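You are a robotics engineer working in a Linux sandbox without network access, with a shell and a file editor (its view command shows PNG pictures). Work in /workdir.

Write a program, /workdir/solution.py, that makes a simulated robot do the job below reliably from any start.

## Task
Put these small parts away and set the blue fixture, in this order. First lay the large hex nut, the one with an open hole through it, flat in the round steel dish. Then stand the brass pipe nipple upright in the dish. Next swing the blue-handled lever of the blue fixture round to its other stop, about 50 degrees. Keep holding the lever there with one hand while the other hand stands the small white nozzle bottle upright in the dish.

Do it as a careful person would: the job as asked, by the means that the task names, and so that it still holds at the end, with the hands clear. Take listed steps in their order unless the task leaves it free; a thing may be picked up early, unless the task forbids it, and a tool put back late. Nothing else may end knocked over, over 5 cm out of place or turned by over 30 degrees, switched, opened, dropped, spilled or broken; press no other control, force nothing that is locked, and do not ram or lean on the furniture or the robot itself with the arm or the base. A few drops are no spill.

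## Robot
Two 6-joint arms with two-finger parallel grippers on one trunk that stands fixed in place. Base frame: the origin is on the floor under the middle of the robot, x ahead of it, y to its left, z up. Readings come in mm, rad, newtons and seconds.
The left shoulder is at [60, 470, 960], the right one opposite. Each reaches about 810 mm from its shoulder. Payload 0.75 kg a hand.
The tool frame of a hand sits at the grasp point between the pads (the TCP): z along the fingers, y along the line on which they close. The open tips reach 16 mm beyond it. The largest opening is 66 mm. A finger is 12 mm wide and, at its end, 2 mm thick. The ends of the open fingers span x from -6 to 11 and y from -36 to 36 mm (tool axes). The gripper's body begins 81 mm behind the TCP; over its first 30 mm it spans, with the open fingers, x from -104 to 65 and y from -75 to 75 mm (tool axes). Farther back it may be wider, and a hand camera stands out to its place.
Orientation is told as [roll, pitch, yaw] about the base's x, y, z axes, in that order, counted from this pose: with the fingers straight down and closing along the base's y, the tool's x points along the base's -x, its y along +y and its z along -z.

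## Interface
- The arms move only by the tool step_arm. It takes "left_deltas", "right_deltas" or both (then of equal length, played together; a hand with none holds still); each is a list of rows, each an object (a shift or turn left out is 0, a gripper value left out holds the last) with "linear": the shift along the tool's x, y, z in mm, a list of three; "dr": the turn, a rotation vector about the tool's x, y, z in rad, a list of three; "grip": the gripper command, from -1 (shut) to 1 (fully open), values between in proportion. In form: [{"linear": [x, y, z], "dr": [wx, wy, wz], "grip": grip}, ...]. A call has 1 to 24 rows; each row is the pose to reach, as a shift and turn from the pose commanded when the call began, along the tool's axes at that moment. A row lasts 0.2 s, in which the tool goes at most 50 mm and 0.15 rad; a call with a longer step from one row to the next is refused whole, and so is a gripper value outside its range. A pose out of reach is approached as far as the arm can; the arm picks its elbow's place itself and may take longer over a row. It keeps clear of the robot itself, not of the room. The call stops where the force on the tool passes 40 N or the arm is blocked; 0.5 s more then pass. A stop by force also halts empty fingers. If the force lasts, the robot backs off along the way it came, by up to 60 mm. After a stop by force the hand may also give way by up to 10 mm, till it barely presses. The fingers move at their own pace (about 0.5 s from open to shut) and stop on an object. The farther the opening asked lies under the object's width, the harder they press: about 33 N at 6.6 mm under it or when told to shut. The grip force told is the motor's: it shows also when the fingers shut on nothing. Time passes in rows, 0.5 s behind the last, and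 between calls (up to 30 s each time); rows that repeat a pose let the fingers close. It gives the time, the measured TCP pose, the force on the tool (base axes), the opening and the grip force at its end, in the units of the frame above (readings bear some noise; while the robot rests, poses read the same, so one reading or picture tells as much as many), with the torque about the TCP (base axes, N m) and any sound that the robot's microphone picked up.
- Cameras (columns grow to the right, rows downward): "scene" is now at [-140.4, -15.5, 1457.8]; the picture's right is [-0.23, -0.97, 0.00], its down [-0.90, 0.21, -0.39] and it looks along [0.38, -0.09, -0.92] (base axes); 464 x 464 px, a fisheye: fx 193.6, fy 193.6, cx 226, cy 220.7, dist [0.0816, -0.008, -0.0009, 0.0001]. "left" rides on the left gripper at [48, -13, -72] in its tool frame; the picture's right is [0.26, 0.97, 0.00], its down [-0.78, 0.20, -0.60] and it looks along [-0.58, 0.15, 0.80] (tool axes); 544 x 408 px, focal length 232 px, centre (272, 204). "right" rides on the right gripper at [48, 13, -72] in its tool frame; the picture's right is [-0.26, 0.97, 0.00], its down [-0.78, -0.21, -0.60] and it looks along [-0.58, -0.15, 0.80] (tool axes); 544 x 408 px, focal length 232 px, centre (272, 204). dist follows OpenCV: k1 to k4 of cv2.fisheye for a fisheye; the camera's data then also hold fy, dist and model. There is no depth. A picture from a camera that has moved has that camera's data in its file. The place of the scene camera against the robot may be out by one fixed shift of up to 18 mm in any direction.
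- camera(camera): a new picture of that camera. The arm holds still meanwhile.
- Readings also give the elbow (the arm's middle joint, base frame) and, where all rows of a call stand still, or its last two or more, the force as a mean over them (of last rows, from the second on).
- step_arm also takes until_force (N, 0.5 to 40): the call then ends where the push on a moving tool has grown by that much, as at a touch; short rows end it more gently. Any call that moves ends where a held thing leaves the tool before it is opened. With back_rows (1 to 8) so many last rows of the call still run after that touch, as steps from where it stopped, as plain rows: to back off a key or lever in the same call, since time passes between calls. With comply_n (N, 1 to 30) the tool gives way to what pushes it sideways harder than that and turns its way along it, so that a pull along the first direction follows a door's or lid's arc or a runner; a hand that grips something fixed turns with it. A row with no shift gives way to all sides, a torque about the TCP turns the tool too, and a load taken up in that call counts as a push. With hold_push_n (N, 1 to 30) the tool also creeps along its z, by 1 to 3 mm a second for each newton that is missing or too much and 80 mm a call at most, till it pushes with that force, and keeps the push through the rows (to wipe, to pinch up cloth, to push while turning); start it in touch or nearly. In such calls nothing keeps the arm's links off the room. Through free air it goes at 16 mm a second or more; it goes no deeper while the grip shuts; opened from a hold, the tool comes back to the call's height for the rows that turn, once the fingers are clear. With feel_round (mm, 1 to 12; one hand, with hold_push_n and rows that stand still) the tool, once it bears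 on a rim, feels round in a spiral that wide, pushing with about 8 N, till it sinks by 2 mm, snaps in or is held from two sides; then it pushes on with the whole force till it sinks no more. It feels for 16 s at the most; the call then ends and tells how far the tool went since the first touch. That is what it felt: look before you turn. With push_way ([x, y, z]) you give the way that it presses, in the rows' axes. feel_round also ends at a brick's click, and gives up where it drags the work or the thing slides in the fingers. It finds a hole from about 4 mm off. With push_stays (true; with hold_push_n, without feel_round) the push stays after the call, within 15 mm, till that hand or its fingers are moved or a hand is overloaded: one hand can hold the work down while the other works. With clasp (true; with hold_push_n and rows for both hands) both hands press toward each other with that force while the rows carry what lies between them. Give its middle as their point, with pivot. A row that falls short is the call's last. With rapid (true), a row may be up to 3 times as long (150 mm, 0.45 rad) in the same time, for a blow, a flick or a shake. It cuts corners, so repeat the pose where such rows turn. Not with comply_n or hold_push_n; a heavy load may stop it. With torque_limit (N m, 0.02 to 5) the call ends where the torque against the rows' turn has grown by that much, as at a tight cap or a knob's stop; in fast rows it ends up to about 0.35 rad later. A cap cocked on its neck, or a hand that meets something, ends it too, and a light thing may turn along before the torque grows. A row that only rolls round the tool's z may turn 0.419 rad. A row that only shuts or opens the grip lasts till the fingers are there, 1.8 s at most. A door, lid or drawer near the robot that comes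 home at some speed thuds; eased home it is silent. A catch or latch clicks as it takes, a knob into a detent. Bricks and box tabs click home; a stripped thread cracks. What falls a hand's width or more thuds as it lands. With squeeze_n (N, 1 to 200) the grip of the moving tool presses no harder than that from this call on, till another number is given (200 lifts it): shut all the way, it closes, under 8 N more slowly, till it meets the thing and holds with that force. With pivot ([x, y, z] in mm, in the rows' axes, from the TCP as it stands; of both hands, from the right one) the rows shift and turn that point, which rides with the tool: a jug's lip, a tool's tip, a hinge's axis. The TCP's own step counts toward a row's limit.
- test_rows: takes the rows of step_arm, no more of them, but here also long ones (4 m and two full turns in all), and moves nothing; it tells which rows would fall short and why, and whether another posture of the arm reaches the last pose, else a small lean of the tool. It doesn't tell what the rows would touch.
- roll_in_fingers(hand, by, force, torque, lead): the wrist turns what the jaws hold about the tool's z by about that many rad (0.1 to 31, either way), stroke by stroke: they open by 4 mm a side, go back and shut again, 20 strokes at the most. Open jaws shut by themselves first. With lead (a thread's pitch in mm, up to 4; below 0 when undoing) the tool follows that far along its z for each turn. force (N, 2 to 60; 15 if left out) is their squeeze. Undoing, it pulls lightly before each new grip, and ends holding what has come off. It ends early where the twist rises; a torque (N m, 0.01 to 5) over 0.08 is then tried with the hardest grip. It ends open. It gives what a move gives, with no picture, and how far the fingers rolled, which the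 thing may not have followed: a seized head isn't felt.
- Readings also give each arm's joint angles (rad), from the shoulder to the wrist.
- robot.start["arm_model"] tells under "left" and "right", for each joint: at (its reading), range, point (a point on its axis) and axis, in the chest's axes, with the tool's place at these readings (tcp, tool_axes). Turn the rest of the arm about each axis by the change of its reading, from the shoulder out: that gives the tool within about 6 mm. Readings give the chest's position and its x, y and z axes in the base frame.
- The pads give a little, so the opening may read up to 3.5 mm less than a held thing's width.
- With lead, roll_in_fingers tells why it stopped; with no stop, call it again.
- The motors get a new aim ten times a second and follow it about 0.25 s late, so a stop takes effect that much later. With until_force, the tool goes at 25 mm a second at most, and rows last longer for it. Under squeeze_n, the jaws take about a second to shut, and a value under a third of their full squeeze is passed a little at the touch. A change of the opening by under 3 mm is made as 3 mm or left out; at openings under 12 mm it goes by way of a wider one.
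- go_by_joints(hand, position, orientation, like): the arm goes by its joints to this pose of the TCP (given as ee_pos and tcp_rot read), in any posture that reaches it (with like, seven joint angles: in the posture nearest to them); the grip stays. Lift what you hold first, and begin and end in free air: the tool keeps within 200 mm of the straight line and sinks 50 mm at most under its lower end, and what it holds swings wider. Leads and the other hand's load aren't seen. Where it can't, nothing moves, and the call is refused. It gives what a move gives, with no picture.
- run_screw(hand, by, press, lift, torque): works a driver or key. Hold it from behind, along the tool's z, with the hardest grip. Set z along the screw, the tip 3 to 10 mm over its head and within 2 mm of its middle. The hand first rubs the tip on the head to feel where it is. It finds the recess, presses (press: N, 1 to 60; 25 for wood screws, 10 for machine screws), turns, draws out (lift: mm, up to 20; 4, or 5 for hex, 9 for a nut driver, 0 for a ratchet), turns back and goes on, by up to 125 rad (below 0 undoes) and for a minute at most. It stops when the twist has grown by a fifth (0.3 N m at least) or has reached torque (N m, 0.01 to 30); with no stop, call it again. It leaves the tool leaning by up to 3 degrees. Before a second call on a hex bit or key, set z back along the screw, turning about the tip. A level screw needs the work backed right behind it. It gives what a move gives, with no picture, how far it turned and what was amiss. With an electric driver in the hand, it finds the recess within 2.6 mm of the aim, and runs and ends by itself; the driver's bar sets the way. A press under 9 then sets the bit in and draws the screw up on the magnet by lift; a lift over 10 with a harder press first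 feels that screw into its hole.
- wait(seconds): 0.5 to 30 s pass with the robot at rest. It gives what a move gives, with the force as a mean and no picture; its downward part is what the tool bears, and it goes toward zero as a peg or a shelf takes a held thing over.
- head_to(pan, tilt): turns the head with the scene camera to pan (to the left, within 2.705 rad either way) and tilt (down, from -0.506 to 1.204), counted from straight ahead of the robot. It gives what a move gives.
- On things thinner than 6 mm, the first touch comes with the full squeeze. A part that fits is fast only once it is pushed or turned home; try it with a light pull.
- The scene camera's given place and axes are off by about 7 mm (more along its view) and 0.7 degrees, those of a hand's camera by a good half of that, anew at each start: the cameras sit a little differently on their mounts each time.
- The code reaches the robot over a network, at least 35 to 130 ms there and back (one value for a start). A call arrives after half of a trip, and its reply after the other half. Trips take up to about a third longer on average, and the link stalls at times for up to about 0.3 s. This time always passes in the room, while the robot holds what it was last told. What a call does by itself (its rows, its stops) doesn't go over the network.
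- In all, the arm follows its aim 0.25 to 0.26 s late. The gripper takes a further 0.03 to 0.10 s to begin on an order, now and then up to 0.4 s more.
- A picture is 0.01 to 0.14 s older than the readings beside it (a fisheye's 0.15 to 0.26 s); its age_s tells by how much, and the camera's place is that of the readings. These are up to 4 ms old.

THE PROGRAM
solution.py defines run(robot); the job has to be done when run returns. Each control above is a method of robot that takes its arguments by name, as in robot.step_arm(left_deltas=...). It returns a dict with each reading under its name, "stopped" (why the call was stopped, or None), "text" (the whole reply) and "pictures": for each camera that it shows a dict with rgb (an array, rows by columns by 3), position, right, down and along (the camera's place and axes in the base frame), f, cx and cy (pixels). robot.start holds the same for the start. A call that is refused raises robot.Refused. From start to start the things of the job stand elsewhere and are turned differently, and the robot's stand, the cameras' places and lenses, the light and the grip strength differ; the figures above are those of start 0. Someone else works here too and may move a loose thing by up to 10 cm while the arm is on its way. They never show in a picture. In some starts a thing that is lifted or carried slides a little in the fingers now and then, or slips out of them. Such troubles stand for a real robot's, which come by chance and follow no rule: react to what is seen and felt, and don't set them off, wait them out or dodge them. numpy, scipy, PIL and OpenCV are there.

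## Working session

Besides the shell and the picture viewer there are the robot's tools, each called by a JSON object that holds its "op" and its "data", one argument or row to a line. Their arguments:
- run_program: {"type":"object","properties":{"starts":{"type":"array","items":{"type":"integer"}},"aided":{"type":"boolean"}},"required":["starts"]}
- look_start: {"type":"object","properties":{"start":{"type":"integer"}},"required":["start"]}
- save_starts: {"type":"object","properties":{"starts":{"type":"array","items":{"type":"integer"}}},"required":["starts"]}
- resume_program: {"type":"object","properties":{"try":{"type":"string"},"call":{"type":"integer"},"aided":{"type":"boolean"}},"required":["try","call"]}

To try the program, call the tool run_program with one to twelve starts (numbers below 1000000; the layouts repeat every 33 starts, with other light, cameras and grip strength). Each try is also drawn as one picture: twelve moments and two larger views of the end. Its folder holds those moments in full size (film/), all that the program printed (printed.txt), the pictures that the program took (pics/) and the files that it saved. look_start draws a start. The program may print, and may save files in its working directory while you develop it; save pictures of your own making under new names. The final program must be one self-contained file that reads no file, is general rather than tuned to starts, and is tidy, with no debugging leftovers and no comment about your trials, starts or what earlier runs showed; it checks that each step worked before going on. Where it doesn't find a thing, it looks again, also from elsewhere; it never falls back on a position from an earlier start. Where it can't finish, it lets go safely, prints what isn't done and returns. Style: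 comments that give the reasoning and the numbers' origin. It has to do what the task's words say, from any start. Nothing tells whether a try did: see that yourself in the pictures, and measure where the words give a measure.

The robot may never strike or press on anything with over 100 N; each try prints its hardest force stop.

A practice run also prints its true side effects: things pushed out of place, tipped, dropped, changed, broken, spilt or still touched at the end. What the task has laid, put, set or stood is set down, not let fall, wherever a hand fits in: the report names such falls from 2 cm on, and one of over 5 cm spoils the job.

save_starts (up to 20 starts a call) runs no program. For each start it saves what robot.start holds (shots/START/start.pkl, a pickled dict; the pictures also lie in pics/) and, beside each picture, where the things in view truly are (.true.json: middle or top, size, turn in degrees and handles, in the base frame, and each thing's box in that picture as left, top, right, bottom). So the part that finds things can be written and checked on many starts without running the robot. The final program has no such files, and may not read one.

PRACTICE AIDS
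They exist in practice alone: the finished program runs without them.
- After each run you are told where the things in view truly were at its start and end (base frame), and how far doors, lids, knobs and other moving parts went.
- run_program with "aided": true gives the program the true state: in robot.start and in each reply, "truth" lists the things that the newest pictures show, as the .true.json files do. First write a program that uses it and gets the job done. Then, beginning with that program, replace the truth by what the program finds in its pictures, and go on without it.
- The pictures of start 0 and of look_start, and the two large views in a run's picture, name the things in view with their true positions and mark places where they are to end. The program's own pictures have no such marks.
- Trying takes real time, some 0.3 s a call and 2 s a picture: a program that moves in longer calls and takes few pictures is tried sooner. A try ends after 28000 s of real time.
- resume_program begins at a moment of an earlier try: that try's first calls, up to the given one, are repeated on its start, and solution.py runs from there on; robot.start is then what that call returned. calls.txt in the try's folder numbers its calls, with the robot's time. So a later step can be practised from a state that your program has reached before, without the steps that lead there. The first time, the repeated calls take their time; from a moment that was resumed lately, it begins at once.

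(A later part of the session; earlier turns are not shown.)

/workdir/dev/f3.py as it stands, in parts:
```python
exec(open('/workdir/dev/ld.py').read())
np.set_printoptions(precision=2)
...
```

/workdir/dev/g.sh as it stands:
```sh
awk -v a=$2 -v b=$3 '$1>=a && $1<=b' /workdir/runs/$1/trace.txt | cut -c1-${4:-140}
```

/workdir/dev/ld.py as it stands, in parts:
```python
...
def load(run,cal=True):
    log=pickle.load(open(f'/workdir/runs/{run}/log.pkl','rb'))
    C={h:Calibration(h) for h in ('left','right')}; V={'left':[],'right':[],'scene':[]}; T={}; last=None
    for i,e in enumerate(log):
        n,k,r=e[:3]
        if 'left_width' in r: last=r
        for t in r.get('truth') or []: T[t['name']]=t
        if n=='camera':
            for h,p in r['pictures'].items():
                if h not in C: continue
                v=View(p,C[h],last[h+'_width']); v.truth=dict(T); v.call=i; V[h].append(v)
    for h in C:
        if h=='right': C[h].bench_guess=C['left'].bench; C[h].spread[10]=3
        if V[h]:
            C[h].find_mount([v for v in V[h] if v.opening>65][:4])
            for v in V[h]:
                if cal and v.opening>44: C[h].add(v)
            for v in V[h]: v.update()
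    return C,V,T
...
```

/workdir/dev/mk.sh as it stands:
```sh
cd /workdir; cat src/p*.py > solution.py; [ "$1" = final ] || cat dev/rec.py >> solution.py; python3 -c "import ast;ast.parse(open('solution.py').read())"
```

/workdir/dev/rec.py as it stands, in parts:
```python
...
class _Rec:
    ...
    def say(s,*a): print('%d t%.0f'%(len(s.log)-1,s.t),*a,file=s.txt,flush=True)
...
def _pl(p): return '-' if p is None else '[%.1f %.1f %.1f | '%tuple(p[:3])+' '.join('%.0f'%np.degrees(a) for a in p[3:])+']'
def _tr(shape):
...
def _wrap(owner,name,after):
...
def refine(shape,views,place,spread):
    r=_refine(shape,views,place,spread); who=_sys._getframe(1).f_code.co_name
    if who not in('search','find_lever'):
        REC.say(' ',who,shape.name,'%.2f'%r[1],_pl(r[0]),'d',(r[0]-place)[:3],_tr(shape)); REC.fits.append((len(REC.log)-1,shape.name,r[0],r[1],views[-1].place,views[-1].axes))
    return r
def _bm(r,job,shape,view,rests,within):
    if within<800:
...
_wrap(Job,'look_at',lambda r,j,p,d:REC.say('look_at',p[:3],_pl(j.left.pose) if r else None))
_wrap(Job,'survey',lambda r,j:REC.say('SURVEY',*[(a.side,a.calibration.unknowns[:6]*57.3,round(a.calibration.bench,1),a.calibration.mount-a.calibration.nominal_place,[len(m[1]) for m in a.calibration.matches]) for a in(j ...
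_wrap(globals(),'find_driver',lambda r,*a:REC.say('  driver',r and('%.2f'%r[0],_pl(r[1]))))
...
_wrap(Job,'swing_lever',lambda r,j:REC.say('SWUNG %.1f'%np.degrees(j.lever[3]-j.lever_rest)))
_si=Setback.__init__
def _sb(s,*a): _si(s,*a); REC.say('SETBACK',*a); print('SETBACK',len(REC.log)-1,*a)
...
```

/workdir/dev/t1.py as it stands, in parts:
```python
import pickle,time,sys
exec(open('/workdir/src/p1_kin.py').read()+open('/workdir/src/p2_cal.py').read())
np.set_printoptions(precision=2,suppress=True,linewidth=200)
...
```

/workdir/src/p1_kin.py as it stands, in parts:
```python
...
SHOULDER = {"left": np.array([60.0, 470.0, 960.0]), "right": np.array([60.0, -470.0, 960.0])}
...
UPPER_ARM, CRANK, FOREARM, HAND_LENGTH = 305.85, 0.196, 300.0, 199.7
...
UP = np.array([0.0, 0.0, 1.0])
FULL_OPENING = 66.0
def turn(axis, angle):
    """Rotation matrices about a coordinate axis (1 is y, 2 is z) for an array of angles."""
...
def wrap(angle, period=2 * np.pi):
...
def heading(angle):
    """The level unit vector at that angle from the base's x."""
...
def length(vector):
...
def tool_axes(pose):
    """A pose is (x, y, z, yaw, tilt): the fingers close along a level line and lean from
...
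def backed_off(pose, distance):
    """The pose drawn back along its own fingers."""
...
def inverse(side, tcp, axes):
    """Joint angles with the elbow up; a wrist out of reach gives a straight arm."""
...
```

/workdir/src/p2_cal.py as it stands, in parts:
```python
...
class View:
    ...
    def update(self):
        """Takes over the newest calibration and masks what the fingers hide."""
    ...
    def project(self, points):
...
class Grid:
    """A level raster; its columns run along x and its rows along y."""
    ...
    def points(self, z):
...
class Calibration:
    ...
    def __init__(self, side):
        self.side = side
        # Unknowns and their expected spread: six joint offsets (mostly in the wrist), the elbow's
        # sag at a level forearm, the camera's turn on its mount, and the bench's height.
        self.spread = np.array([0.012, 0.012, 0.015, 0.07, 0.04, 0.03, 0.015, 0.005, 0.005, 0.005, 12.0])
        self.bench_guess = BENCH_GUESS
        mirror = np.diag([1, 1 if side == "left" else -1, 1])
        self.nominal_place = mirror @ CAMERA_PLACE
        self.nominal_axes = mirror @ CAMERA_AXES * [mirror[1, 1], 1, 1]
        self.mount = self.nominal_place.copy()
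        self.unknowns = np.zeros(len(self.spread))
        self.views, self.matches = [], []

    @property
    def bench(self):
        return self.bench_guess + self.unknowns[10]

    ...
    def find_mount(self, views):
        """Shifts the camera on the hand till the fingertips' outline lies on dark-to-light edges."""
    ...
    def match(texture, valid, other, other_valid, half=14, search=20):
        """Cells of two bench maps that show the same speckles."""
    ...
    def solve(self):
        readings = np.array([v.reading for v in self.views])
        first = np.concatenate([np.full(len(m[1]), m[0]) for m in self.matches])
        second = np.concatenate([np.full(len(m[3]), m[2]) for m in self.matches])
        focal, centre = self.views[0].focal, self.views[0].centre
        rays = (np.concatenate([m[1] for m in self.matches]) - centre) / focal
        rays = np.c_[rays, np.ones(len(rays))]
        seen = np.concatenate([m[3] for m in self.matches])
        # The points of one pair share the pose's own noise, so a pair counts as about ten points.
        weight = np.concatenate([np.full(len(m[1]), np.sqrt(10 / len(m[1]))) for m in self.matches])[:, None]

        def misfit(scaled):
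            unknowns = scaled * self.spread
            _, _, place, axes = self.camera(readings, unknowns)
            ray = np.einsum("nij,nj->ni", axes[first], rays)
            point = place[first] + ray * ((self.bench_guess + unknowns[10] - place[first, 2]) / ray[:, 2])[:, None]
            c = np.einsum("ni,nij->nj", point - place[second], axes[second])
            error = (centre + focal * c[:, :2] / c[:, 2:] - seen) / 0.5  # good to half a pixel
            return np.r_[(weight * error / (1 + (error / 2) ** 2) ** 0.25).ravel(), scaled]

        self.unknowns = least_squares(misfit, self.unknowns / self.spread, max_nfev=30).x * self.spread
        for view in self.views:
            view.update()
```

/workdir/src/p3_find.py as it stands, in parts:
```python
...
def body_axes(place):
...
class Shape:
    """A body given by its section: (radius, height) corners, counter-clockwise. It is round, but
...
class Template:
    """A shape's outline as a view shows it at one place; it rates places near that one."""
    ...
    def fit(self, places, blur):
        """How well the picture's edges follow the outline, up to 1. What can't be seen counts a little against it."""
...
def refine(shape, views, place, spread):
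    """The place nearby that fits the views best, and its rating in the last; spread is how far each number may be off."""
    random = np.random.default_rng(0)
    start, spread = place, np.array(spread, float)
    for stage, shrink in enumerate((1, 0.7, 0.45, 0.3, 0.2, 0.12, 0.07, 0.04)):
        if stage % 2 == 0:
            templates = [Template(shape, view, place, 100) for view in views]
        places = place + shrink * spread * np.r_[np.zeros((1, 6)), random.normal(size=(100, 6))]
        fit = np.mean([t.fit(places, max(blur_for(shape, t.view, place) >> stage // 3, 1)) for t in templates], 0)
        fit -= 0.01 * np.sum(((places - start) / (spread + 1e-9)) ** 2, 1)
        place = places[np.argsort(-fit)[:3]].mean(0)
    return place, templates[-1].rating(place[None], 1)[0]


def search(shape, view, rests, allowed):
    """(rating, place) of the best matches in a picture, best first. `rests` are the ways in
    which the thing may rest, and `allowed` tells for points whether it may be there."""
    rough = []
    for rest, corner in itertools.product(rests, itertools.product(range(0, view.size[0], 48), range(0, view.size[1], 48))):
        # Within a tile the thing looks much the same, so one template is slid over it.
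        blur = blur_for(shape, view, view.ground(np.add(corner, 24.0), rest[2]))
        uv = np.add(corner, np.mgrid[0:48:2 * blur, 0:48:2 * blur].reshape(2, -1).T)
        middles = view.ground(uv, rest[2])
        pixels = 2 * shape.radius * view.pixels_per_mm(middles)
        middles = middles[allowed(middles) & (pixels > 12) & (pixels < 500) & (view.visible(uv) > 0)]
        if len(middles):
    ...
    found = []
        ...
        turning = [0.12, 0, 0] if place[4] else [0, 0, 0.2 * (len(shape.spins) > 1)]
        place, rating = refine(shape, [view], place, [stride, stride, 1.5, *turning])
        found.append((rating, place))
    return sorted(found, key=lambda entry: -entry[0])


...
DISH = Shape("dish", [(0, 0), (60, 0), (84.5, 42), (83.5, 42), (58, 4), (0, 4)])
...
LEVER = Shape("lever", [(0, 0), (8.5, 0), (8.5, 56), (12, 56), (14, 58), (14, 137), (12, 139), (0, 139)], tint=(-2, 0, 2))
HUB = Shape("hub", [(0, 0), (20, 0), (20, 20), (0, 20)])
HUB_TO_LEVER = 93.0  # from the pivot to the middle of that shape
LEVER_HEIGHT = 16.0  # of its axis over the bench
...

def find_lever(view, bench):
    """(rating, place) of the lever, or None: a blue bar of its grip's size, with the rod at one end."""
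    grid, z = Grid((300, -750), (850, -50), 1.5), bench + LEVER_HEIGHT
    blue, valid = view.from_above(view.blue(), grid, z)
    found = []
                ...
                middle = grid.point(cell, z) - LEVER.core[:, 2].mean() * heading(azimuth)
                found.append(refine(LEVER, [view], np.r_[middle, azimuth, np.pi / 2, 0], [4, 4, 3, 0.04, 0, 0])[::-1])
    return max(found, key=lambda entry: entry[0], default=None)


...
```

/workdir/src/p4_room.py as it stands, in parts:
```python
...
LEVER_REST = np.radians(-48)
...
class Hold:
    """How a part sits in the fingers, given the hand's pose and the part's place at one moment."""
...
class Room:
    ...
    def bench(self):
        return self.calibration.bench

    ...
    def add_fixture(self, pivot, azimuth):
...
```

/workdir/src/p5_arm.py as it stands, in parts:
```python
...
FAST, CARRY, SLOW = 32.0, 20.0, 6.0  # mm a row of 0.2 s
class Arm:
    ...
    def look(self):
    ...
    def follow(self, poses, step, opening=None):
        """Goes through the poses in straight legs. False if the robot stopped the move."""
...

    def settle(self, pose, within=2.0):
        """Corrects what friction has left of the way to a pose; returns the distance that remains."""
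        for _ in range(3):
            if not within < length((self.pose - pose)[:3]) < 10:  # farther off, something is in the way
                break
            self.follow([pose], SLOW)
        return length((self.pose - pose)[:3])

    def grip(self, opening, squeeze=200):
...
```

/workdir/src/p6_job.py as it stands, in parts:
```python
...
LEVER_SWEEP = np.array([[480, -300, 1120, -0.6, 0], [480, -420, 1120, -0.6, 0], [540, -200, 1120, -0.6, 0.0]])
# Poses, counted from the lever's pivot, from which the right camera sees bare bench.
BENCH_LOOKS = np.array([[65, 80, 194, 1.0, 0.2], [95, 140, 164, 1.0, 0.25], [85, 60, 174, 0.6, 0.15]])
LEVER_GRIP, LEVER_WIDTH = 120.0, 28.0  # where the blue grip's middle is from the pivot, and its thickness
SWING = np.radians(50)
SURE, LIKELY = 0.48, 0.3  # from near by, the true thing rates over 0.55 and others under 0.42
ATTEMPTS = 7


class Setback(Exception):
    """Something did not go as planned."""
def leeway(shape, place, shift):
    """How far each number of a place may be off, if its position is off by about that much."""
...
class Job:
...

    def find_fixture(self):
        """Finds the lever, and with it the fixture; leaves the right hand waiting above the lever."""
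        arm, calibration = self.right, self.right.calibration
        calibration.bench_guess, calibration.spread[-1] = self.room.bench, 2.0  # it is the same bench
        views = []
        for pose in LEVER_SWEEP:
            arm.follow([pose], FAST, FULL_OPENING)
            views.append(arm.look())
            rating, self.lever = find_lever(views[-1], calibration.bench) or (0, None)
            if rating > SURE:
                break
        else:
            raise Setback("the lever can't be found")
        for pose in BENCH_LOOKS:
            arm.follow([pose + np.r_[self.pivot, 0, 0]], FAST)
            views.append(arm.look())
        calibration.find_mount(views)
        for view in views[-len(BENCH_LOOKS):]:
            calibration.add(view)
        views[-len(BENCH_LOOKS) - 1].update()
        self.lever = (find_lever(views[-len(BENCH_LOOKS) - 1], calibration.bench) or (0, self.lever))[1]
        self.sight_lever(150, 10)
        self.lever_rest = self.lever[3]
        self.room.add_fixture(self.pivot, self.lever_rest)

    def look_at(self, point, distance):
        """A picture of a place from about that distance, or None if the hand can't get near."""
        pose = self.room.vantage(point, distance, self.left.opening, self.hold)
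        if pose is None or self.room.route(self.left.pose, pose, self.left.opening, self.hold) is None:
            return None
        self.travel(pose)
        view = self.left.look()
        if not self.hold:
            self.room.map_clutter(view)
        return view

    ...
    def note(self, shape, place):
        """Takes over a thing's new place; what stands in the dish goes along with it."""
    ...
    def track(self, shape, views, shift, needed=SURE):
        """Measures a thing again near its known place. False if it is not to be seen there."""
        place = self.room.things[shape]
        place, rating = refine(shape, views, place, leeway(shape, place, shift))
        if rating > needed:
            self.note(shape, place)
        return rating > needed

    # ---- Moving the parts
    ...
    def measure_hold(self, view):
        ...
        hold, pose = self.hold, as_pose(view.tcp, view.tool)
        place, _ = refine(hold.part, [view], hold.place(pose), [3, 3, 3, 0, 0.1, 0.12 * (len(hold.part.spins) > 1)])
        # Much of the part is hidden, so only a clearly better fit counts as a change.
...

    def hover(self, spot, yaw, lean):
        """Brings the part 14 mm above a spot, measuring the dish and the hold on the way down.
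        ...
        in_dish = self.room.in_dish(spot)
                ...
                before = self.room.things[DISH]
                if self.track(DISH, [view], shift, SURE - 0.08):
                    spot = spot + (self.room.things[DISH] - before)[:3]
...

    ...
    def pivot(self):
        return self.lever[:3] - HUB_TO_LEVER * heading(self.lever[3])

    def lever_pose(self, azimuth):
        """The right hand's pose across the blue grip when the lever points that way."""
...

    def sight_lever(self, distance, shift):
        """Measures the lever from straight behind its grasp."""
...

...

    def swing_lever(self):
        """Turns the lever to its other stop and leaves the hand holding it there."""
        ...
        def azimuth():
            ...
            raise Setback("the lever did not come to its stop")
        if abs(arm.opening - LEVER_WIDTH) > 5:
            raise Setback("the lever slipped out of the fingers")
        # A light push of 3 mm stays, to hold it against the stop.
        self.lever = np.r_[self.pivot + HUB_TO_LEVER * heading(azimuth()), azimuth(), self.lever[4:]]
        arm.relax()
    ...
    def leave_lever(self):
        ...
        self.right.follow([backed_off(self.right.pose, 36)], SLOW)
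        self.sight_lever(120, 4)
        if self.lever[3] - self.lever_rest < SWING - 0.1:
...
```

View /workdir/v/a.png

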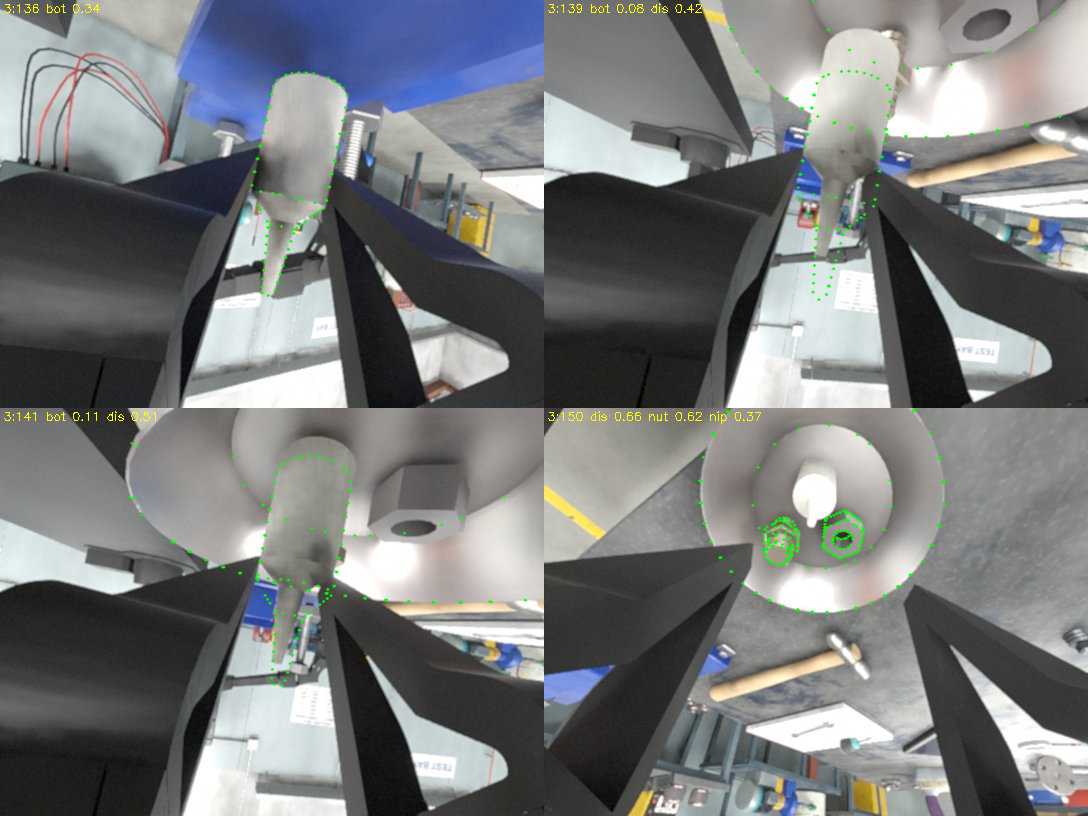

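```bash
cd /workdir && python3 - <<'E'
import re
def sub(f,a,b,n=1):
    s=open(f).read(); assert s.count(a)>=1,(f,a); open(f,'w').write(s.replace(a,b) if n==0 else s.replace(a,b,n))
f='src/p3_find.py'
sub(f,'''    """The place nearby that fits the views best, and its rating in the last; spread is how far each number may be off."""''','''    """The place nearby that fits the views best; spread is how far each of its numbers may be off."""''')
sub(f,'''    return place, templates[-1].rating(place[None], 1)[0]
''','''    return place


def fit_at(shape, view, place):
    return Template(shape, view, place, 100).fit(place[None], 1)[0]


def rating_at(shape, view, place):
    return Template(shape, view, place, 100).rating(place[None], 1)[0]
''')
sub(f,'''        place, rating = refine(shape, [view], place, [stride, stride, 1.5, *turning])
        found.append((rating, place))
''','''        place = refine(shape, [view], place, [stride, stride, 1.5, *turning])
        found.append((rating_at(shape, view, place), place))
''')
sub(f,'''HUB = Shape("hub", [(0, 0), (20, 0), (20, 20), (0, 20)])
''','')
sub(f,'''                found.append(refine(LEVER, [view], np.r_[middle, azimuth, np.pi / 2, 0], [4, 4, 3, 0.04, 0, 0])[::-1])
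    return max(found, key=lambda entry: entry[0], default=None)
''','''                place = refine(LEVER, [view], np.r_[middle, azimuth, np.pi / 2, 0], [4, 4, 3, 0.04, 0, 0])
                # A camera that is turned by some degrees from its reading sees the lever leaning and too near or far.
                place = refine(LEVER, [view], place, [4, 4, 6, 0.02, 0.04, 0])
                found.append((rating_at(LEVER, view, place), place))
    return max(found, key=lambda entry: entry[0], default=(0, None))
''')
sub(f,'''def find_lever(view, bench):
    """(rating, place) of the lever, or None: a blue bar of its grip's size, with the rod at one end."""
    grid, z = Grid((300, -750), (850, -50), 1.5), bench + LEVER_HEIGHT
''','''def find_lever(view, z):
    """(rating, place) of the lever at about that height: a blue bar of its grip's size, with the rod at one end."""
    grid = Grid((300, -750), (850, -50), 1.5)
''')
f='src/p2_cal.py'
sub(f,'''        # The points of one pair share the pose's own noise, so a pair counts as about ten points.
        weight = np.concatenate([np.full(len(m[1]), np.sqrt(10 / len(m[1]))) for m in self.matches])[:, None]
''','''        # The points of one pair share the pose's own noise, so a pair counts as ten points at the most.
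        weight = np.concatenate([np.full(len(m[1]), np.sqrt(10 / (len(m[1]) + 30))) for m in self.matches])[:, None]
''')
f='src/p5_arm.py'
sub(f,'''        """Corrects what friction has left of the way to a pose; returns the distance that remains."""
        for _ in range(3):
            if not within < length((self.pose - pose)[:3]) < 10:  # farther off, something is in the way
                break
            self.follow([pose], SLOW)
''','''        """Corrects what friction has left of the way to a pose; returns the distance that remains.
        The hand comes anew along its fingers, because the arm errs the same way on the same path."""
        for _ in range(3):
            if not within < length((self.pose - pose)[:3]) < 12:  # farther off, something is in the way
                break
            self.follow([backed_off(pose, 22), pose], SLOW)
''')
sub(f,"def settle(self, pose, within=2.0):","def settle(self, pose, within=2.5):")
f='src/p6_job.py'
s=open(f).read()
a=s.index('    def find_fixture(self):'); b=s.index('    def look_at(')
s=s[:a]+'''    def find_fixture(self):
        """Finds the lever, and with it the fixture. The right camera sees little bare bench, so that
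        arm is calibrated on the lever, whose ends have to lie at the same level spots in all pictures."""
        arm, calibration = self.right, self.right.calibration
        calibration.level_guess, calibration.spread[-1] = self.room.bench + LEVER_HEIGHT, 2.0
        for pose in LEVER_SWEEP:
            arm.follow([pose], FAST, FULL_OPENING)
            views = [arm.look()]
            rating, self.lever = find_lever(views[0], calibration.level)
            if rating > LEVER_SURE:
                break
        else:
            raise Setback("the lever can't be found")
        for along, across, yaw, tilt, distance in LEVER_LOOKS:
            aim = np.r_[self.pivot[:2], calibration.level] + turn(2, self.lever[3]) @ [along, across, 0]
            arm.follow([backed_off(np.r_[aim, self.lever[3] + yaw, tilt], distance)], FAST)
            views.append(arm.look())
        calibration.find_mount(views)
        for _ in range(2):
            calibration.views, ends = [], []
            for view in views:
                view.update()
                rating, place = find_lever(view, calibration.level)
                if rating > LEVER_SURE and length((place - self.lever)[:2]) < 60 and abs(wrap(place[3] - self.lever[3])) < 0.3:
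                    calibration.views.append(view)
                    ends.append(view.project(place[:3] + np.outer([-0.5, 0.5], LEVER.height * body_axes(place)[:, 2])))
            calibration.matches = [(i, ends[i], j, ends[j]) for i, j in itertools.combinations(range(len(ends)), 2)]
            if calibration.matches:
                calibration.solve()
        self.sight_lever(120)
        self.lever_rest = self.lever[3]
        self.room.add_fixture(self.pivot, self.lever_rest)

'''+s[b:]
a=s.index('# Poses, counted from the lever'); b=s.index('LEVER_GRIP, LEVER_WIDTH')
s=s[:a]+'''# Looks at the lever from differing sides: the aim along and across it, the hand's yaw against it, tilt and distance.
LEVER_LOOKS = [(70, 60, 0.5, 0.3, 200), (70, -60, 0.3, 0.2, 200), (90, 0, 0.8, 0.35, 120), (110, 0, 0, 0.15, 120)]
'''+s[b:]
s=s.replace('''ATTEMPTS = 7
''','''LEVER_SURE = 0.6  # the lever rates over 0.8, and the fixture's blue edges under 0.5
ATTEMPTS = 7
''')
s=s.replace('''        place, rating = refine(shape, views, place, leeway(shape, place, shift))
        if rating > needed:
            self.note(shape, place)
        return rating > needed
''','''        place = refine(shape, views, place, leeway(shape, place, shift))
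        # Against a bright or coloured background its own colour may not show; the outline will do then.
        seen = max(fit_at(shape, views[-1], place), rating_at(shape, views[-1], place)) > needed
        if seen:
            self.note(shape, place)
        return seen
''')
a=s.index('        place, _ = refine(hold.part, [view]'); b=s.index('    def hover(')
s=s[:a]+'''        before = hold.place(pose)
        # It slides downward, and by less than a pad's length if it is still held.
        slid = before - np.arange(25)[:, None] * np.r_[UP, 0, 0, 0]
        place = slid[Template(hold.part, view, before, 100).fit(slid, 4).argmax()]
        place = refine(hold.part, [view], place, [2, 2, 2, 0, 0.08, 0.12 * (len(hold.part.spins) > 1)])
        # Much of the part is hidden, so only a clearly better fit counts as a change.
        if fit_at(hold.part, view, place) > max(fit_at(hold.part, view, before) + 0.08, LIKELY):
            self.hold = Hold(hold.part, hold.width, pose, place)

'''+s[b:]
s=s.replace("if self.track(DISH, [view], shift, SURE - 0.08):","if self.track(DISH, [view], shift, LIKELY):  # the part hides some of it")
a=s.index('    def sight_lever('); b=s.index('    def swing_lever(')
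s=s[:a]+'''    def sight_lever(self, distance):
        """Measures the lever from straight behind its grasp, or failing that from farther back."""
        for back in (distance, 160, 220):
            self.right.follow([backed_off(self.lever_pose(self.lever[3]), back)], CARRY)
            view = self.right.look()
            place = refine(LEVER, [view], self.lever, [4, 4, 3, 0.03, 0.02, 0])
            rating, place = max((rating_at(LEVER, view, place), place), find_lever(view, self.right.calibration.level),
                                key=lambda match: match[0])
            if rating > LEVER_SURE:
                self.lever = place
                return
        raise Setback("the lever can't be seen")

    def holds_lever(self):
        return LEVER_WIDTH - 7 < self.right.opening < LEVER_WIDTH + 5  # the pads give; its bare rod is 17 mm thick

    def take_lever(self):
        arm = self.right
        for _ in range(3):
            arm.grip(LEVER_WIDTH + 24)
            self.sight_lever(120)
            self.sight_lever(50)
            pose = self.lever_pose(self.lever[3])
            if arm.follow([pose], SLOW) and arm.settle(pose) < 6:
                arm.grip(0, 25)
                if self.holds_lever():
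                    return
        raise Setback("the lever can't be gripped")

'''+s[b:]
s=s.replace("        if abs(arm.opening - LEVER_WIDTH) > 5:\n","        if not self.holds_lever():\n")
s=s.replace("self.sight_lever(120, 4)","self.sight_lever(120)")
s=s.replace('''        return self.lever[:3] - HUB_TO_LEVER * heading(self.lever[3])
''','''        """Taken at the height of the grip, which is what the hand has to meet."""
        grip = self.lever[:3] + (LEVER_GRIP - HUB_TO_LEVER) * body_axes(self.lever)[:, 2]
        return grip - LEVER_GRIP * heading(self.lever[3])
''')
s=s.replace("azimuth(), self.lever[4:]]","azimuth(), np.pi / 2, 0]")
open(f,'w').write(s)
f='src/p2_cal.py'
s=open(f).read()
s=s.replace("bench_guess","level_guess").replace("self.bench","self.level").replace("    def bench(self):\n","    def level(self):\n        \"\"\"The height of the level on which the matched points lie.\"\"\"\n")
s=s.replace("and the bench's height.","and the level's height.")
open(f,'w').write(s)
sub('src/p4_room.py',"return self.calibration.bench","return self.calibration.level")
f='dev/rec.py'
sub(f,'''    if who not in('search','find_lever'):
        REC.say(' ',who,shape.name,'%.2f'%r[1],_pl(r[0]),'d',(r[0]-place)[:3],_tr(shape)); REC.fits.append((len(REC.log)-1,shape.name,r[0],r[1],views[-1].place,views[-1].axes))
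''','''    if who not in('search','find_lever'):
        a,b=fit_at(shape,views[-1],r),rating_at(shape,views[-1],r)
        REC.say(' ',who,shape.name,'%.2f/%.2f'%(a,b),_pl(r),'d',(r-place)[:3],_tr(shape)); REC.fits.append((len(REC.log)-1,shape.name,r,max(a,b),views[-1].place,views[-1].axes))
''')
sub(f,"a.calibration.bench","a.calibration.level")
sub(f,"_si=Setback","_wrap(globals(),'find_lever',lambda r,*a:REC.say('  lever %.2f'%r[0],_pl(r[1])))\n_wrap(Job,'sight_lever',lambda r,j,d:REC.say('PIVOT',j.pivot,'%.1f'%np.degrees(j.lever[3]),_tr(LEVER)))\n_si=Setback")
sub('dev/ld.py',"C[h].bench_guess=C['left'].bench","C[h].level_guess=C['left'].level")
E
sh dev/mk.sh && python3 - <<'E'
exec(open('/workdir/dev/ld.py').read())
for dx,dy in ((0,-50),(0,0),(0,50),(0,100),(50,100),(50,-50)):
    out=[]
    for al,ac,yaw,tilt,d in LEVER_LOOKS:
        aim=np.array([475+dx,-350+dy,896])+turn(2,LEVER_REST)@[al,ac,0]
        p=backed_off(np.r_[aim,LEVER_REST+yaw,tilt],d)
        ax=tool_axes(p); w=p[:3]-HAND_LENGTH*ax[:,2]-SHOULDER['right']
        out.append('%.0f q%s'%(length(w),np.round(inverse('right',p[:3],ax)[3:],1)))
    print(dx,dy,*out)
E
```

```text
0 -50 516 q[-0.2  1.4  0.6] 479 q[-0.1  1.5  0.6] 435 q[-0.   1.   0.1] 522 q[-0.1  1.4  0.9]
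0 0 528 q[-0.2  1.5  0.7] 484 q[-0.1  1.5  0.7] 439 q[-0.1  1.   0.2] 527 q[-0.1  1.5  1. ]
0 50 544 q[-0.2  1.5  0.8] 493 q[-0.2  1.5  0.9] 448 q[-0.1  1.   0.4] 536 q[-0.1  1.5  1.1]
0 100 564 q[-0.2  1.6  0.9] 508 q[-0.2  1.6  1. ] 463 q[-0.2  1.1  0.5] 550 q[-0.1  1.6  1.2]
50 100 600 q[-0.2  1.8  0.8] 543 q[-0.2  1.6  0.9] 503 q[-0.1  1.1  0.4] 592 q[-0.1  1.7  1.1]
50 -50 555 q[-0.2  1.5  0.5] 517 q[-0.1  1.5  0.6] 478 q[-0.   1.1  0.1] 566 q[-0.1  1.6  0.9]
```

{"op": "run_program", "data": {
  "starts": [2,4,6,8,13,14],
  "aided": true
}}

```text
start 2: the program ran to its end; ended at 217 s after 130 calls; force stops 0; side effects: none; picture: runs/012_start2/film.png
truly, at the start (base frame, mm): heavy hex nut middle [682.0, 413.0, 888.0], turned -103.0 degrees; steel sorting dish middle [385.0, 279.0, 901.0], turned -77.0 degrees; brass pipe nipple middle [550.0, 393.0, 903.0], turned 88.0 degrees; blue holding fixture swing arm middle [527.0, -358.0, 896.0], turned to 0.0 degrees (shut 0.0, open 50.0); thread lock bottle middle [340.0, -100.0, 1002.0], turned 90.0 degrees; impact driver middle [604.0, 601.0, 1031.0], turned -22.0 degrees; gearbox housing middle [577.0, 1017.0, 1226.0], turned 90.0 degrees; battery pack middle [613.0, 597.0, 901.0], turned -22.0 degrees; impact driver socket middle [681.0, 570.0, 1105.0], turned to 0.0 degrees (shut 0.0, open 360.0); hammer middle [565.0, 80.0, 896.0], turned 94.0 degrees
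truly, at the end (base frame, mm): heavy hex nut middle [405.0, 290.0, 892.0], turned -147.0 degrees; steel sorting dish middle [385.0, 279.0, 901.0], turned -77.0 degrees; brass pipe nipple middle [370.0, 250.0, 907.0], turned 67.0 degrees; blue holding fixture swing arm middle [553.0, -297.0, 896.0], turned to 50.0 degrees (shut 0.0, open 50.0); thread lock bottle middle [358.0, 294.0, 921.0], turned 89.0 degrees; hammer middle [565.0, 80.0, 896.0], turned 94.0 degrees; impact driver middle [604.0, 601.0, 1031.0], turned -22.0 degrees; small combination spanner middle [820.0, 1.0, 899.0], turned 110.0 degrees; battery pack middle [613.0, 597.0, 901.0], turned -22.0 degrees; impact driver socket middle [681.0, 570.0, 1105.0], turned to 0.0 degrees (shut 0.0, open 360.0); build record pad middle [870.0, 0.0, 888.0], turned 98.0 degrees
truly, parts that move: blue holding fixture swing arm turns from 0 (shut) to 50 (open) degrees: 0 at the start, 0 to 50 on the way, 50 at the end; impact driver socket turns from 0 (shut) to 360 (open) degrees: 0 at the start, 0 to 0 on the way, 0 at the end; impact driver trigger slides from 0 (shut) to 6 (open) mm: -0 at the start, -0 to -0 on the way, -0 at the end; impact driver battery catch turns from 0 (shut) to 12 (open) degrees: -0 at the start, -0 to -0 on the way, -0 at the end
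The nut, the nipple and the bottle are in the dish, and the lever is at its other stop.
cpu 32 calls 131 t 217.3

start 4: the program ran to its end; ended at 213 s after 131 calls; force stops 1, the hardest at 40 N; side effects: none; picture: runs/012_start4/film.png
truly, at the start (base frame, mm): heavy hex nut middle [539.0, 354.0, 888.0], turned 138.0 degrees; steel sorting dish middle [391.0, 417.0, 901.0], turned -14.0 degrees; brass pipe nipple middle [676.0, 434.0, 903.0], turned 123.0 degrees; blue holding fixture swing arm middle [527.0, -308.0, 896.0], turned to 0.0 degrees (shut 0.0, open 50.0); thread lock bottle middle [340.0, -50.0, 1002.0], turned 90.0 degrees; impact driver middle [604.0, 651.0, 1031.0], turned -22.0 degrees; battery pack middle [613.0, 647.0, 901.0], turned -22.0 degrees
truly, at the end (base frame, mm): heavy hex nut middle [403.0, 435.0, 892.0], turned 164.0 degrees; steel sorting dish middle [391.0, 417.0, 901.0], turned -14.0 degrees; brass pipe nipple middle [386.0, 384.0, 907.0], turned 115.0 degrees; blue holding fixture swing arm middle [553.0, -247.0, 896.0], turned to 50.0 degrees (shut 0.0, open 50.0); thread lock bottle middle [360.0, 421.0, 921.0], turned 141.0 degrees; hammer middle [565.0, 130.0, 896.0], turned 94.0 degrees; impact driver middle [604.0, 651.0, 1031.0], turned -22.0 degrees; pipe plug middle [654.0, 541.0, 894.0], turned -10.0 degrees; battery pack middle [613.0, 647.0, 901.0], turned -22.0 degrees; small combination spanner middle [820.0, 51.0, 899.0], turned 110.0 degrees; build record pad middle [870.0, 50.0, 888.0], turned 98.0 degrees
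truly, parts that move: blue holding fixture swing arm turns from 0 (shut) to 50 (open) degrees: 0 at the start, 0 to 50 on the way, 50 at the end; impact driver trigger slides from 0 (shut) to 6 (open) mm: -0 at the start, -0 to -0 on the way, -0 at the end; impact driver socket turns from 0 (shut) to 360 (open) degrees: 0 at the start, 0 to 0 on the way, 0 at the end; impact driver battery catch turns from 0 (shut) to 12 (open) degrees: -0 at the start, -0 to -0 on the way, -0 at the end
STOP 96 stopped in row 3 (right hand): the force on the tool passed its limit 
The nut, the nipple and the bottle are in the dish, and the lever is at its other stop.
cpu 33 calls 132 t 213.1

start 6: the program ran to its end; ended at 243 s after 151 calls; force stops 1, the hardest at 40 N; side effects: none; picture: runs/012_start6/film.png
truly, at the start (base frame, mm): steel sorting dish middle [406.0, 365.0, 901.0], turned -162.0 degrees; brass pipe nipple middle [747.0, 334.0, 903.0], turned 100.0 degrees; blue holding fixture swing arm middle [527.0, -358.0, 896.0], turned to 0.0 degrees (shut 0.0, open 50.0); thread lock bottle middle [340.0, -100.0, 1002.0], turned 90.0 degrees; impact driver middle [604.0, 601.0, 1031.0], turned -22.0 degrees; battery pack middle [613.0, 597.0, 901.0], turned -22.0 degrees; impact driver socket middle [681.0, 570.0, 1105.0], turned to 0.0 degrees (shut 0.0, open 360.0)
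truly, at the end (base frame, mm): heavy hex nut middle [430.0, 386.0, 892.0], turned -160.0 degrees; steel sorting dish middle [406.0, 365.0, 901.0], turned -162.0 degrees; brass pipe nipple middle [416.0, 333.0, 907.0], turned 130.0 degrees; blue holding fixture swing arm middle [553.0, -297.0, 896.0], turned to 50.0 degrees (shut 0.0, open 50.0); thread lock bottle middle [375.0, 375.0, 921.0], turned 103.0 degrees; hammer middle [565.0, 80.0, 896.0], turned 94.0 degrees; impact driver middle [604.0, 601.0, 1031.0], turned -22.0 degrees; pipe plug middle [654.0, 491.0, 894.0], turned -10.0 degrees; impact driver trigger middle [634.0, 589.0, 1053.0], slid to -0.0 (shut 0.0, open 6.0); battery pack middle [613.0, 597.0, 901.0], turned -22.0 degrees; impact driver socket middle [681.0, 570.0, 1105.0], turned to 0.0 degrees (shut 0.0, open 360.0); small combination spanner middle [820.0, 1.0, 899.0], turned 110.0 degrees; build record pad middle [870.0, 0.0, 888.0], turned 98.0 degrees
truly, parts that move: blue holding fixture swing arm turns from 0 (shut) to 50 (open) degrees: 0 at the start, 0 to 50 on the way, 50 at the end; impact driver socket turns from 0 (shut) to 360 (open) degrees: 0 at the start, 0 to 0 on the way, 0 at the end; impact driver trigger slides from 0 (shut) to 6 (open) mm: -0 at the start, -0 to -0 on the way, -0 at the end; impact driver battery catch turns from 0 (shut) to 12 (open) degrees: -0 at the start, -0 to -0 on the way, -0 at the end
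SETBACK 60 the nipple is not where it was
SETBACK 72 the nipple is not where it was
STOP 116 stopped in row 3 (right hand): the force on the tool passed its limit 
The nut, the nipple and the bottle are in the dish, and the lever is at its other stop.
cpu 37 calls 152 t 242.9

start 8: the program ran to its end; ended at 226 s after 130 calls; force stops 0; side effects: none; picture: runs/012_start8/film.png
truly, at the start (base frame, mm): heavy hex nut middle [508.0, 270.0, 888.0], turned 27.0 degrees; steel sorting dish middle [351.0, 220.0, 901.0], turned 168.0 degrees; brass pipe nipple middle [750.0, 387.0, 903.0], turned 174.0 degrees; blue holding fixture swing arm middle [527.0, -458.0, 896.0], turned to 0.0 degrees (shut 0.0, open 50.0); thread lock bottle middle [340.0, -200.0, 1002.0], turned 90.0 degrees; hammer middle [565.0, -20.0, 896.0], turned 94.0 degrees
truly, at the end (base frame, mm): heavy hex nut middle [371.0, 227.0, 892.0], turned 22.0 degrees; steel sorting dish middle [351.0, 220.0, 901.0], turned 168.0 degrees; brass pipe nipple middle [329.0, 197.0, 907.0], turned 167.0 degrees; blue holding fixture swing arm middle [553.0, -397.0, 896.0], turned to 50.0 degrees (shut 0.0, open 50.0); thread lock bottle middle [327.0, 240.0, 921.0], turned 49.0 degrees; hammer middle [565.0, -20.0, 896.0], turned 94.0 degrees; impact driver middle [604.0, 501.0, 1031.0], turned -22.0 degrees; small combination spanner middle [820.0, -99.0, 899.0], turned 110.0 degrees; battery pack middle [613.0, 497.0, 901.0], turned -22.0 degrees; impact driver socket middle [681.0, 470.0, 1105.0], turned to 0.0 degrees (shut 0.0, open 360.0); build record pad middle [870.0, -100.0, 888.0], turned 98.0 degrees
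truly, parts that move: blue holding fixture swing arm turns from 0 (shut) to 50 (open) degrees: 0 at the start, 0 to 50 on the way, 50 at the end; impact driver socket turns from 0 (shut) to 360 (open) degrees: 0 at the start, 0 to 0 on the way, 0 at the end; impact driver trigger slides from 0 (shut) to 6 (open) mm: -0 at the start, -0 to -0 on the way, -0 at the end; impact driver battery catch turns from 0 (shut) to 12 (open) degrees: -0 at the start, -0 to -0 on the way, -0 at the end
The nut, the nipple and the bottle are in the dish, and the lever is at its other stop.
cpu 33 calls 131 t 225.8

start 13: the program ran to its end; ended at 228 s after 135 calls; force stops 1, the hardest at 40 N; side effects: none; picture: runs/012_start13/film.png
truly, at the start (base frame, mm): heavy hex nut middle [543.0, 348.0, 888.0], turned 27.0 degrees; steel sorting dish middle [377.0, 177.0, 901.0], turned 6.0 degrees; brass pipe nipple middle [797.0, 445.0, 903.0], turned -109.0 degrees; blue holding fixture swing arm middle [527.0, -308.0, 896.0], turned to 0.0 degrees (shut 0.0, open 50.0); thread lock bottle middle [340.0, -50.0, 1002.0], turned 90.0 degrees; hammer middle [565.0, 130.0, 896.0], turned 94.0 degrees
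truly, at the end (base frame, mm): heavy hex nut middle [394.0, 195.0, 892.0], turned 36.0 degrees; steel sorting dish middle [377.0, 177.0, 901.0], turned 6.0 degrees; brass pipe nipple middle [336.0, 167.0, 907.0], turned -166.0 degrees; blue holding fixture swing arm middle [553.0, -247.0, 896.0], turned to 50.0 degrees (shut 0.0, open 50.0); thread lock bottle middle [356.0, 198.0, 921.0], turned 14.0 degrees; hammer middle [565.0, 130.0, 896.0], turned 94.0 degrees; small combination spanner middle [820.0, 51.0, 899.0], turned 110.0 degrees; build record pad middle [870.0, 50.0, 888.0], turned 98.0 degrees
truly, parts that move: blue holding fixture swing arm turns from 0 (shut) to 50 (open) degrees: 0 at the start, 0 to 50 on the way, 50 at the end; impact driver socket turns from 0 (shut) to 360 (open) degrees: 0 at the start, 0 to 0 on the way, 0 at the end; impact driver trigger slides from 0 (shut) to 6 (open) mm: -0 at the start, -0 to -0 on the way, -0 at the end; impact driver battery catch turns from 0 (shut) to 12 (open) degrees: -0 at the start, -0 to -0 on the way, -0 at the end
STOP 101 stopped in row 3 (right hand): the force on the tool passed its limit 
The nut, the nipple and the bottle are in the dish, and the lever is at its other stop.
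cpu 38 calls 136 t 228.0

start 14: the program ran to its end; ended at 215 s after 131 calls; force stops 0; side effects: none; picture: runs/012_start14/film.png
truly, at the start (base frame, mm): heavy hex nut middle [540.0, 458.0, 888.0], turned -51.0 degrees; steel sorting dish middle [360.0, 310.0, 901.0], turned 160.0 degrees; brass pipe nipple middle [708.0, 492.0, 903.0], turned 87.0 degrees; blue holding fixture swing arm middle [527.0, -358.0, 896.0], turned to 0.0 degrees (shut 0.0, open 50.0); thread lock bottle middle [340.0, -100.0, 1002.0], turned 90.0 degrees; hammer middle [565.0, 80.0, 896.0], turned 94.0 degrees
truly, at the end (base frame, mm): heavy hex nut middle [378.0, 324.0, 892.0], turned -85.0 degrees; steel sorting dish middle [360.0, 310.0, 901.0], turned 160.0 degrees; brass pipe nipple middle [345.0, 283.0, 907.0], turned 53.0 degrees; blue holding fixture swing arm middle [553.0, -297.0, 896.0], turned to 50.0 degrees (shut 0.0, open 50.0); thread lock bottle middle [333.0, 324.0, 921.0], turned 98.0 degrees; hammer middle [565.0, 80.0, 896.0], turned 94.0 degrees; impact driver middle [604.0, 601.0, 1031.0], turned -22.0 degrees; small combination spanner middle [820.0, 1.0, 899.0], turned 110.0 degrees; battery pack middle [613.0, 597.0, 901.0], turned -22.0 degrees; impact driver socket middle [681.0, 570.0, 1105.0], turned to 0.0 degrees (shut 0.0, open 360.0); build record pad middle [870.0, 0.0, 888.0], turned 98.0 degrees
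truly, parts that move: blue holding fixture swing arm turns from 0 (shut) to 50 (open) degrees: 0 at the start, 0 to 50 on the way, 50 at the end; impact driver trigger slides from 0 (shut) to 6 (open) mm: -0 at the start, -0 to -0 on the way, -0 at the end; impact driver socket turns from 0 (shut) to 360 (open) degrees: 0 at the start, 0 to 0 on the way, 0 at the end; impact driver battery catch turns from 0 (shut) to 12 (open) degrees: -0 at the start, -0 to -0 on the way, -0 at the end
The nut, the nipple and the bottle are in the dish, and the lever is at its other stop.
cpu 33 calls 132 t 214.8
```

```bash
cd /workdir && for s in 2 4 6 8 13 14; do echo == $s; grep -E "PIVOT|SWUNG|STOP" runs/012_start$s/trace.txt | cut -c1-110; grep SURVEY runs/012_start$s/trace.txt | sed 's/array//g' | cut -c1-330; done; sh dev/g.sh 012_start4 85 104 170
```

```text
== 2
26 t42 PIVOT [ 482.9 -315.   893.2] -50.9 true [527.0, -358.0, 896.0] y t 0.0
84 t142 PIVOT [ 482.3 -313.5  896. ] -50.6 true [527.0, -358.0, 896.0] y t 0.0
86 t144 PIVOT [ 481.4 -314.5  895.1] -50.4 true [527.0, -358.0, 896.0] y t 0.0
99 t170 SWUNG 51.5
130 t217 PIVOT [ 481.7 -311.9  898.5] -0.0 true [553.0, -297.0, 896.0] y t 50.0
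28 t48 SURVEY ('left', ([-0. ,  0.5, -0.5,  1.3, -1.2,  0.7]), np.float64(878.0), ([ 2. , -1.8,  0. ]), [142, 189, 145, 250, 257, 43, 72, 39, 195]) ('right', ([ 0. , -0.9,  0.9, -4.2, -1. ,  4.9]), np.float64(892.4), ([ 1.2,  0. , -0.2]), [2, 2, 2, 2, 2, 2])
== 4
26 t40 PIVOT [ 482.5 -252.1  894.6] -48.6 true [527.0, -308.0, 896.0] y t 0.0
84 t137 PIVOT [ 483.3 -251.5  895.1] -49.0 true [527.0, -308.0, 896.0] y t 0.0
86 t139 PIVOT [ 482.7 -252.   895.1] -48.8 true [527.0, -308.0, 896.0] y t 0.0
96 t161 STOP stopped in row 3 (right hand): the force on the tool passed its limit at 40 N (the readings are f
99 t164 SWUNG 51.0
131 t213 PIVOT [ 482.4 -250.4  896. ] 1.3 true [553.0, -247.0, 896.0] y t 50.0
28 t44 SURVEY ('left', ([ 0. , -0.3,  0.9,  0.4, -0.2, -1.3]), np.float64(877.6), ([-3. , -0.8, -2.8]), [117, 190, 174, 257, 134, 64, 17, 51, 69, 229]) ('right', ([ 0. , -0.5,  0.5, -0.5, -1.8,  0.9]), np.float64(892.3), ([ 0.5, -0.8,  1.5]), [2, 2, 2, 2, 2, 2, 2, 2, 2, 2])
== 6
26 t40 PIVOT [ 473.2 -298.   896.8] -49.4 true [527.0, -358.0, 896.0] y t 0.0
104 t170 PIVOT [ 473.4 -298.3  896.6] -49.5 true [527.0, -358.0, 896.0] y t 0.0
106 t172 PIVOT [ 473.1 -297.8  896.2] -49.6 true [527.0, -358.0, 896.0] y t 0.0
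116 t194 STOP stopped in row 3 (right hand): the force on the tool passed its limit at 40 N (the readings are 
119 t196 SWUNG 50.6
151 t243 PIVOT [ 471.6 -296.7  897.8] 1.1 true [553.0, -297.0, 896.0] y t 50.0
28 t45 SURVEY ('left', ([-0. ,  0.2,  0.2,  1.7, -0.3, -2. ]), np.float64(879.2), ([ 1.2, -0.8,  1.5]), [102, 172, 163, 261, 212, 49, 35, 31, 265]) ('right', ([-0. , -0.8,  0.8,  0.1,  0.9,  0.9]), np.float64(893.6), ([-5.5,  3.2,  6. ]), [2, 2, 2, 2, 2, 2, 2, 2, 2, 2])
== 8
26 t42 PIVOT [ 480.2 -404.5  890.9] -48.2 true [527.0, -458.0, 896.0] y t 0.0
84 t144 PIVOT [ 481.7 -403.4  890.8] -49.0 true [527.0, -458.0, 896.0] y t 0.0
86 t146 PIVOT [ 480.7 -402.7  891.2] -49.0 true [527.0, -458.0, 896.0] y t 0.0
98 t172 SWUNG 50.8
130 t226 PIVOT [ 480.1 -400.8  892.5] 0.8 true [553.0, -397.0, 896.0] y t 50.0
28 t48 SURVEY ('left', ([-0. ,  0. ,  0.3,  4.2,  0.3, -0.3]), np.float64(877.1), ([-3.2, -0.2,  2. ]), [67, 174, 148, 214, 210, 63, 56, 171]) ('right', ([ 0. ,  0.1,  0.3, -1. , -1. , -0. ]), np.float64(892.2), ([ 0.8, -0.2,  1.5]), [2, 2, 2, 2, 2, 2, 2, 2, 2, 2])
== 13
26 t40 PIVOT [ 480.3 -250.2  895.9] -47.9 true [527.0, -308.0, 896.0] y t 0.0
89 t152 PIVOT [ 480.7 -249.7  896.1] -48.0 true [527.0, -308.0, 896.0] y t 0.0
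91 t154 PIVOT [ 480.6 -249.5  895.3] -48.2 true [527.0, -308.0, 896.0] y t 0.0
101 t176 STOP stopped in row 3 (right hand): the force on the tool passed its limit at 40 N (the readings are 
104 t179 SWUNG 49.7
135 t228 PIVOT [ 480.1 -248.7  896.9] 2.0 true [553.0, -247.0, 896.0] y t 50.0
28 t46 SURVEY ('left', ([-0. ,  0.2, -0.2, -0.7,  0.2,  1.6]), np.float64(880.0), ([ 0.5,  1. , -1.5]), [156, 199, 176, 218, 231, 52, 122, 74, 255]) ('right', ([ 0. , -0.3,  0.2,  0.2, -1.2,  3.4]), np.float64(895.4), ([-3.8,  1.2,  2.8]), [2, 2, 2, 2, 2, 2, 2, 2, 2, 2])
== 14
26 t38 PIVOT [ 471.7 -294.5  898.9] -49.0 true [527.0, -358.0, 896.0] y t 0.0
85 t142 PIVOT [ 471.4 -294.9  898.8] -49.0 true [527.0, -358.0, 896.0] y t 0.0
87 t144 PIVOT [ 471.9 -294.7  897.5] -49.3 true [527.0, -358.0, 896.0] y t 0.0
100 t170 SWUNG 50.6
131 t215 PIVOT [ 469.  -292.3  900.5] 0.7 true [553.0, -297.0, 896.0] y t 50.0
28 t44 SURVEY ('left', ([ 0. , -0.2,  0. , -2.8, -0.5, -2.4]), np.float64(881.1), ([-0.8, -1.5,  2. ]), [35, 186, 147, 219, 275, 113, 30, 69, 27, 221]) ('right', ([ 0. , -1.3,  1.2,  1.3,  0.4,  1.5]), np.float64(895.0), ([-1.2, -0.5, -5. ]), [2, 2, 2, 2, 2, 2, 2, 2, 2, 2])
86 t139   sight_lever lever 0.60/0.90 [544.0 -322.0 895.3 | -49 90 0] d [-0.3 -0.3  0.4] true [527.0, -308.0, 896.0] y t 0.0
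86 t139   lever 0.88 [544.1 -322.4 894.3 | -49 89 0]
86 t139 PIVOT [ 482.7 -252.   895.1] -48.8 true [527.0, -308.0, 896.0] y t 0.0
87 t142   settle right 0.8 [-0.7 -0.5  0.1] lead [  3.1 -14.2   1.8 -15.4  -4.9   2.2]
88 t143   grip right 0 -> 25.2 23.0
92 t156   push [ 1.8  7.1 -0.9] [602.3 -265.1 897.2 | -5 8] [-30.0, -14.3, -3.0]
93 t157   push [ 1.4  4.7 -0.1] [603.0 -260.3 898.0 | -3 8] [-28.1, -14.6, -2.4]
94 t159   push [ 1.3  5.  -0.7] [603.3 -255.1 897.4 | -0 8] [-28.9, -15.3, -2.7]
95 t160   push [ 1.6  7.3 -0.4] [603.9 -247.7 897.8 | 3 8] [-33.0, -16.3, -3.4]
96 t161 STOP stopped in row 3 (right hand): the force on the tool passed its limit at 40 N (the readings are from after the stop); the commanded pose is now the me
96 t161   push [ 1.4 -0.1 -1. ] [603.6 -247.8 897.2 | 4 8] [-6.4, -2.2, -1.4]
99 t164   push [ 1.4 -0.5 -0.8] [603.6 -247.6 897.3 | 3 9] [-26.9, -15.4, -7.8]
99 t164 SWUNG 51.0
100 t168   move [326.6 22.8 1112.4 | -59 23] err [ 2.3  0.2 -9.5] w 65.8
101 t168 look_at [352.6 -20.7 992.6] [329.0 23.0 1102.9 | -59 22]
101 t168   match bottle upright 1.14 [339.3 -49.7 1000.8 | 0 0 0] true [340.0, -50.0, 1002.0] y90.0 t0 
101 t168 GRASP bottle ('[338.9 -49.0 1003.8 | -60 23]', 28, 'cost 0.0', 'disp 2.3')
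102 t171   move [317.5 -11.9 1105.1 | -60 23] err [ 0.6 -0.5 -2.1] w 65.8
103 t173   grip left 48 -> 47.9 0.1
104 t173   track bottle 0.76/1.13 [338.1 -48.4 1002.9 | 0 0 0] d [-1.1  1.3  2.1] true [340.0, -50.0, 1002.0] y90.0 t0 
```

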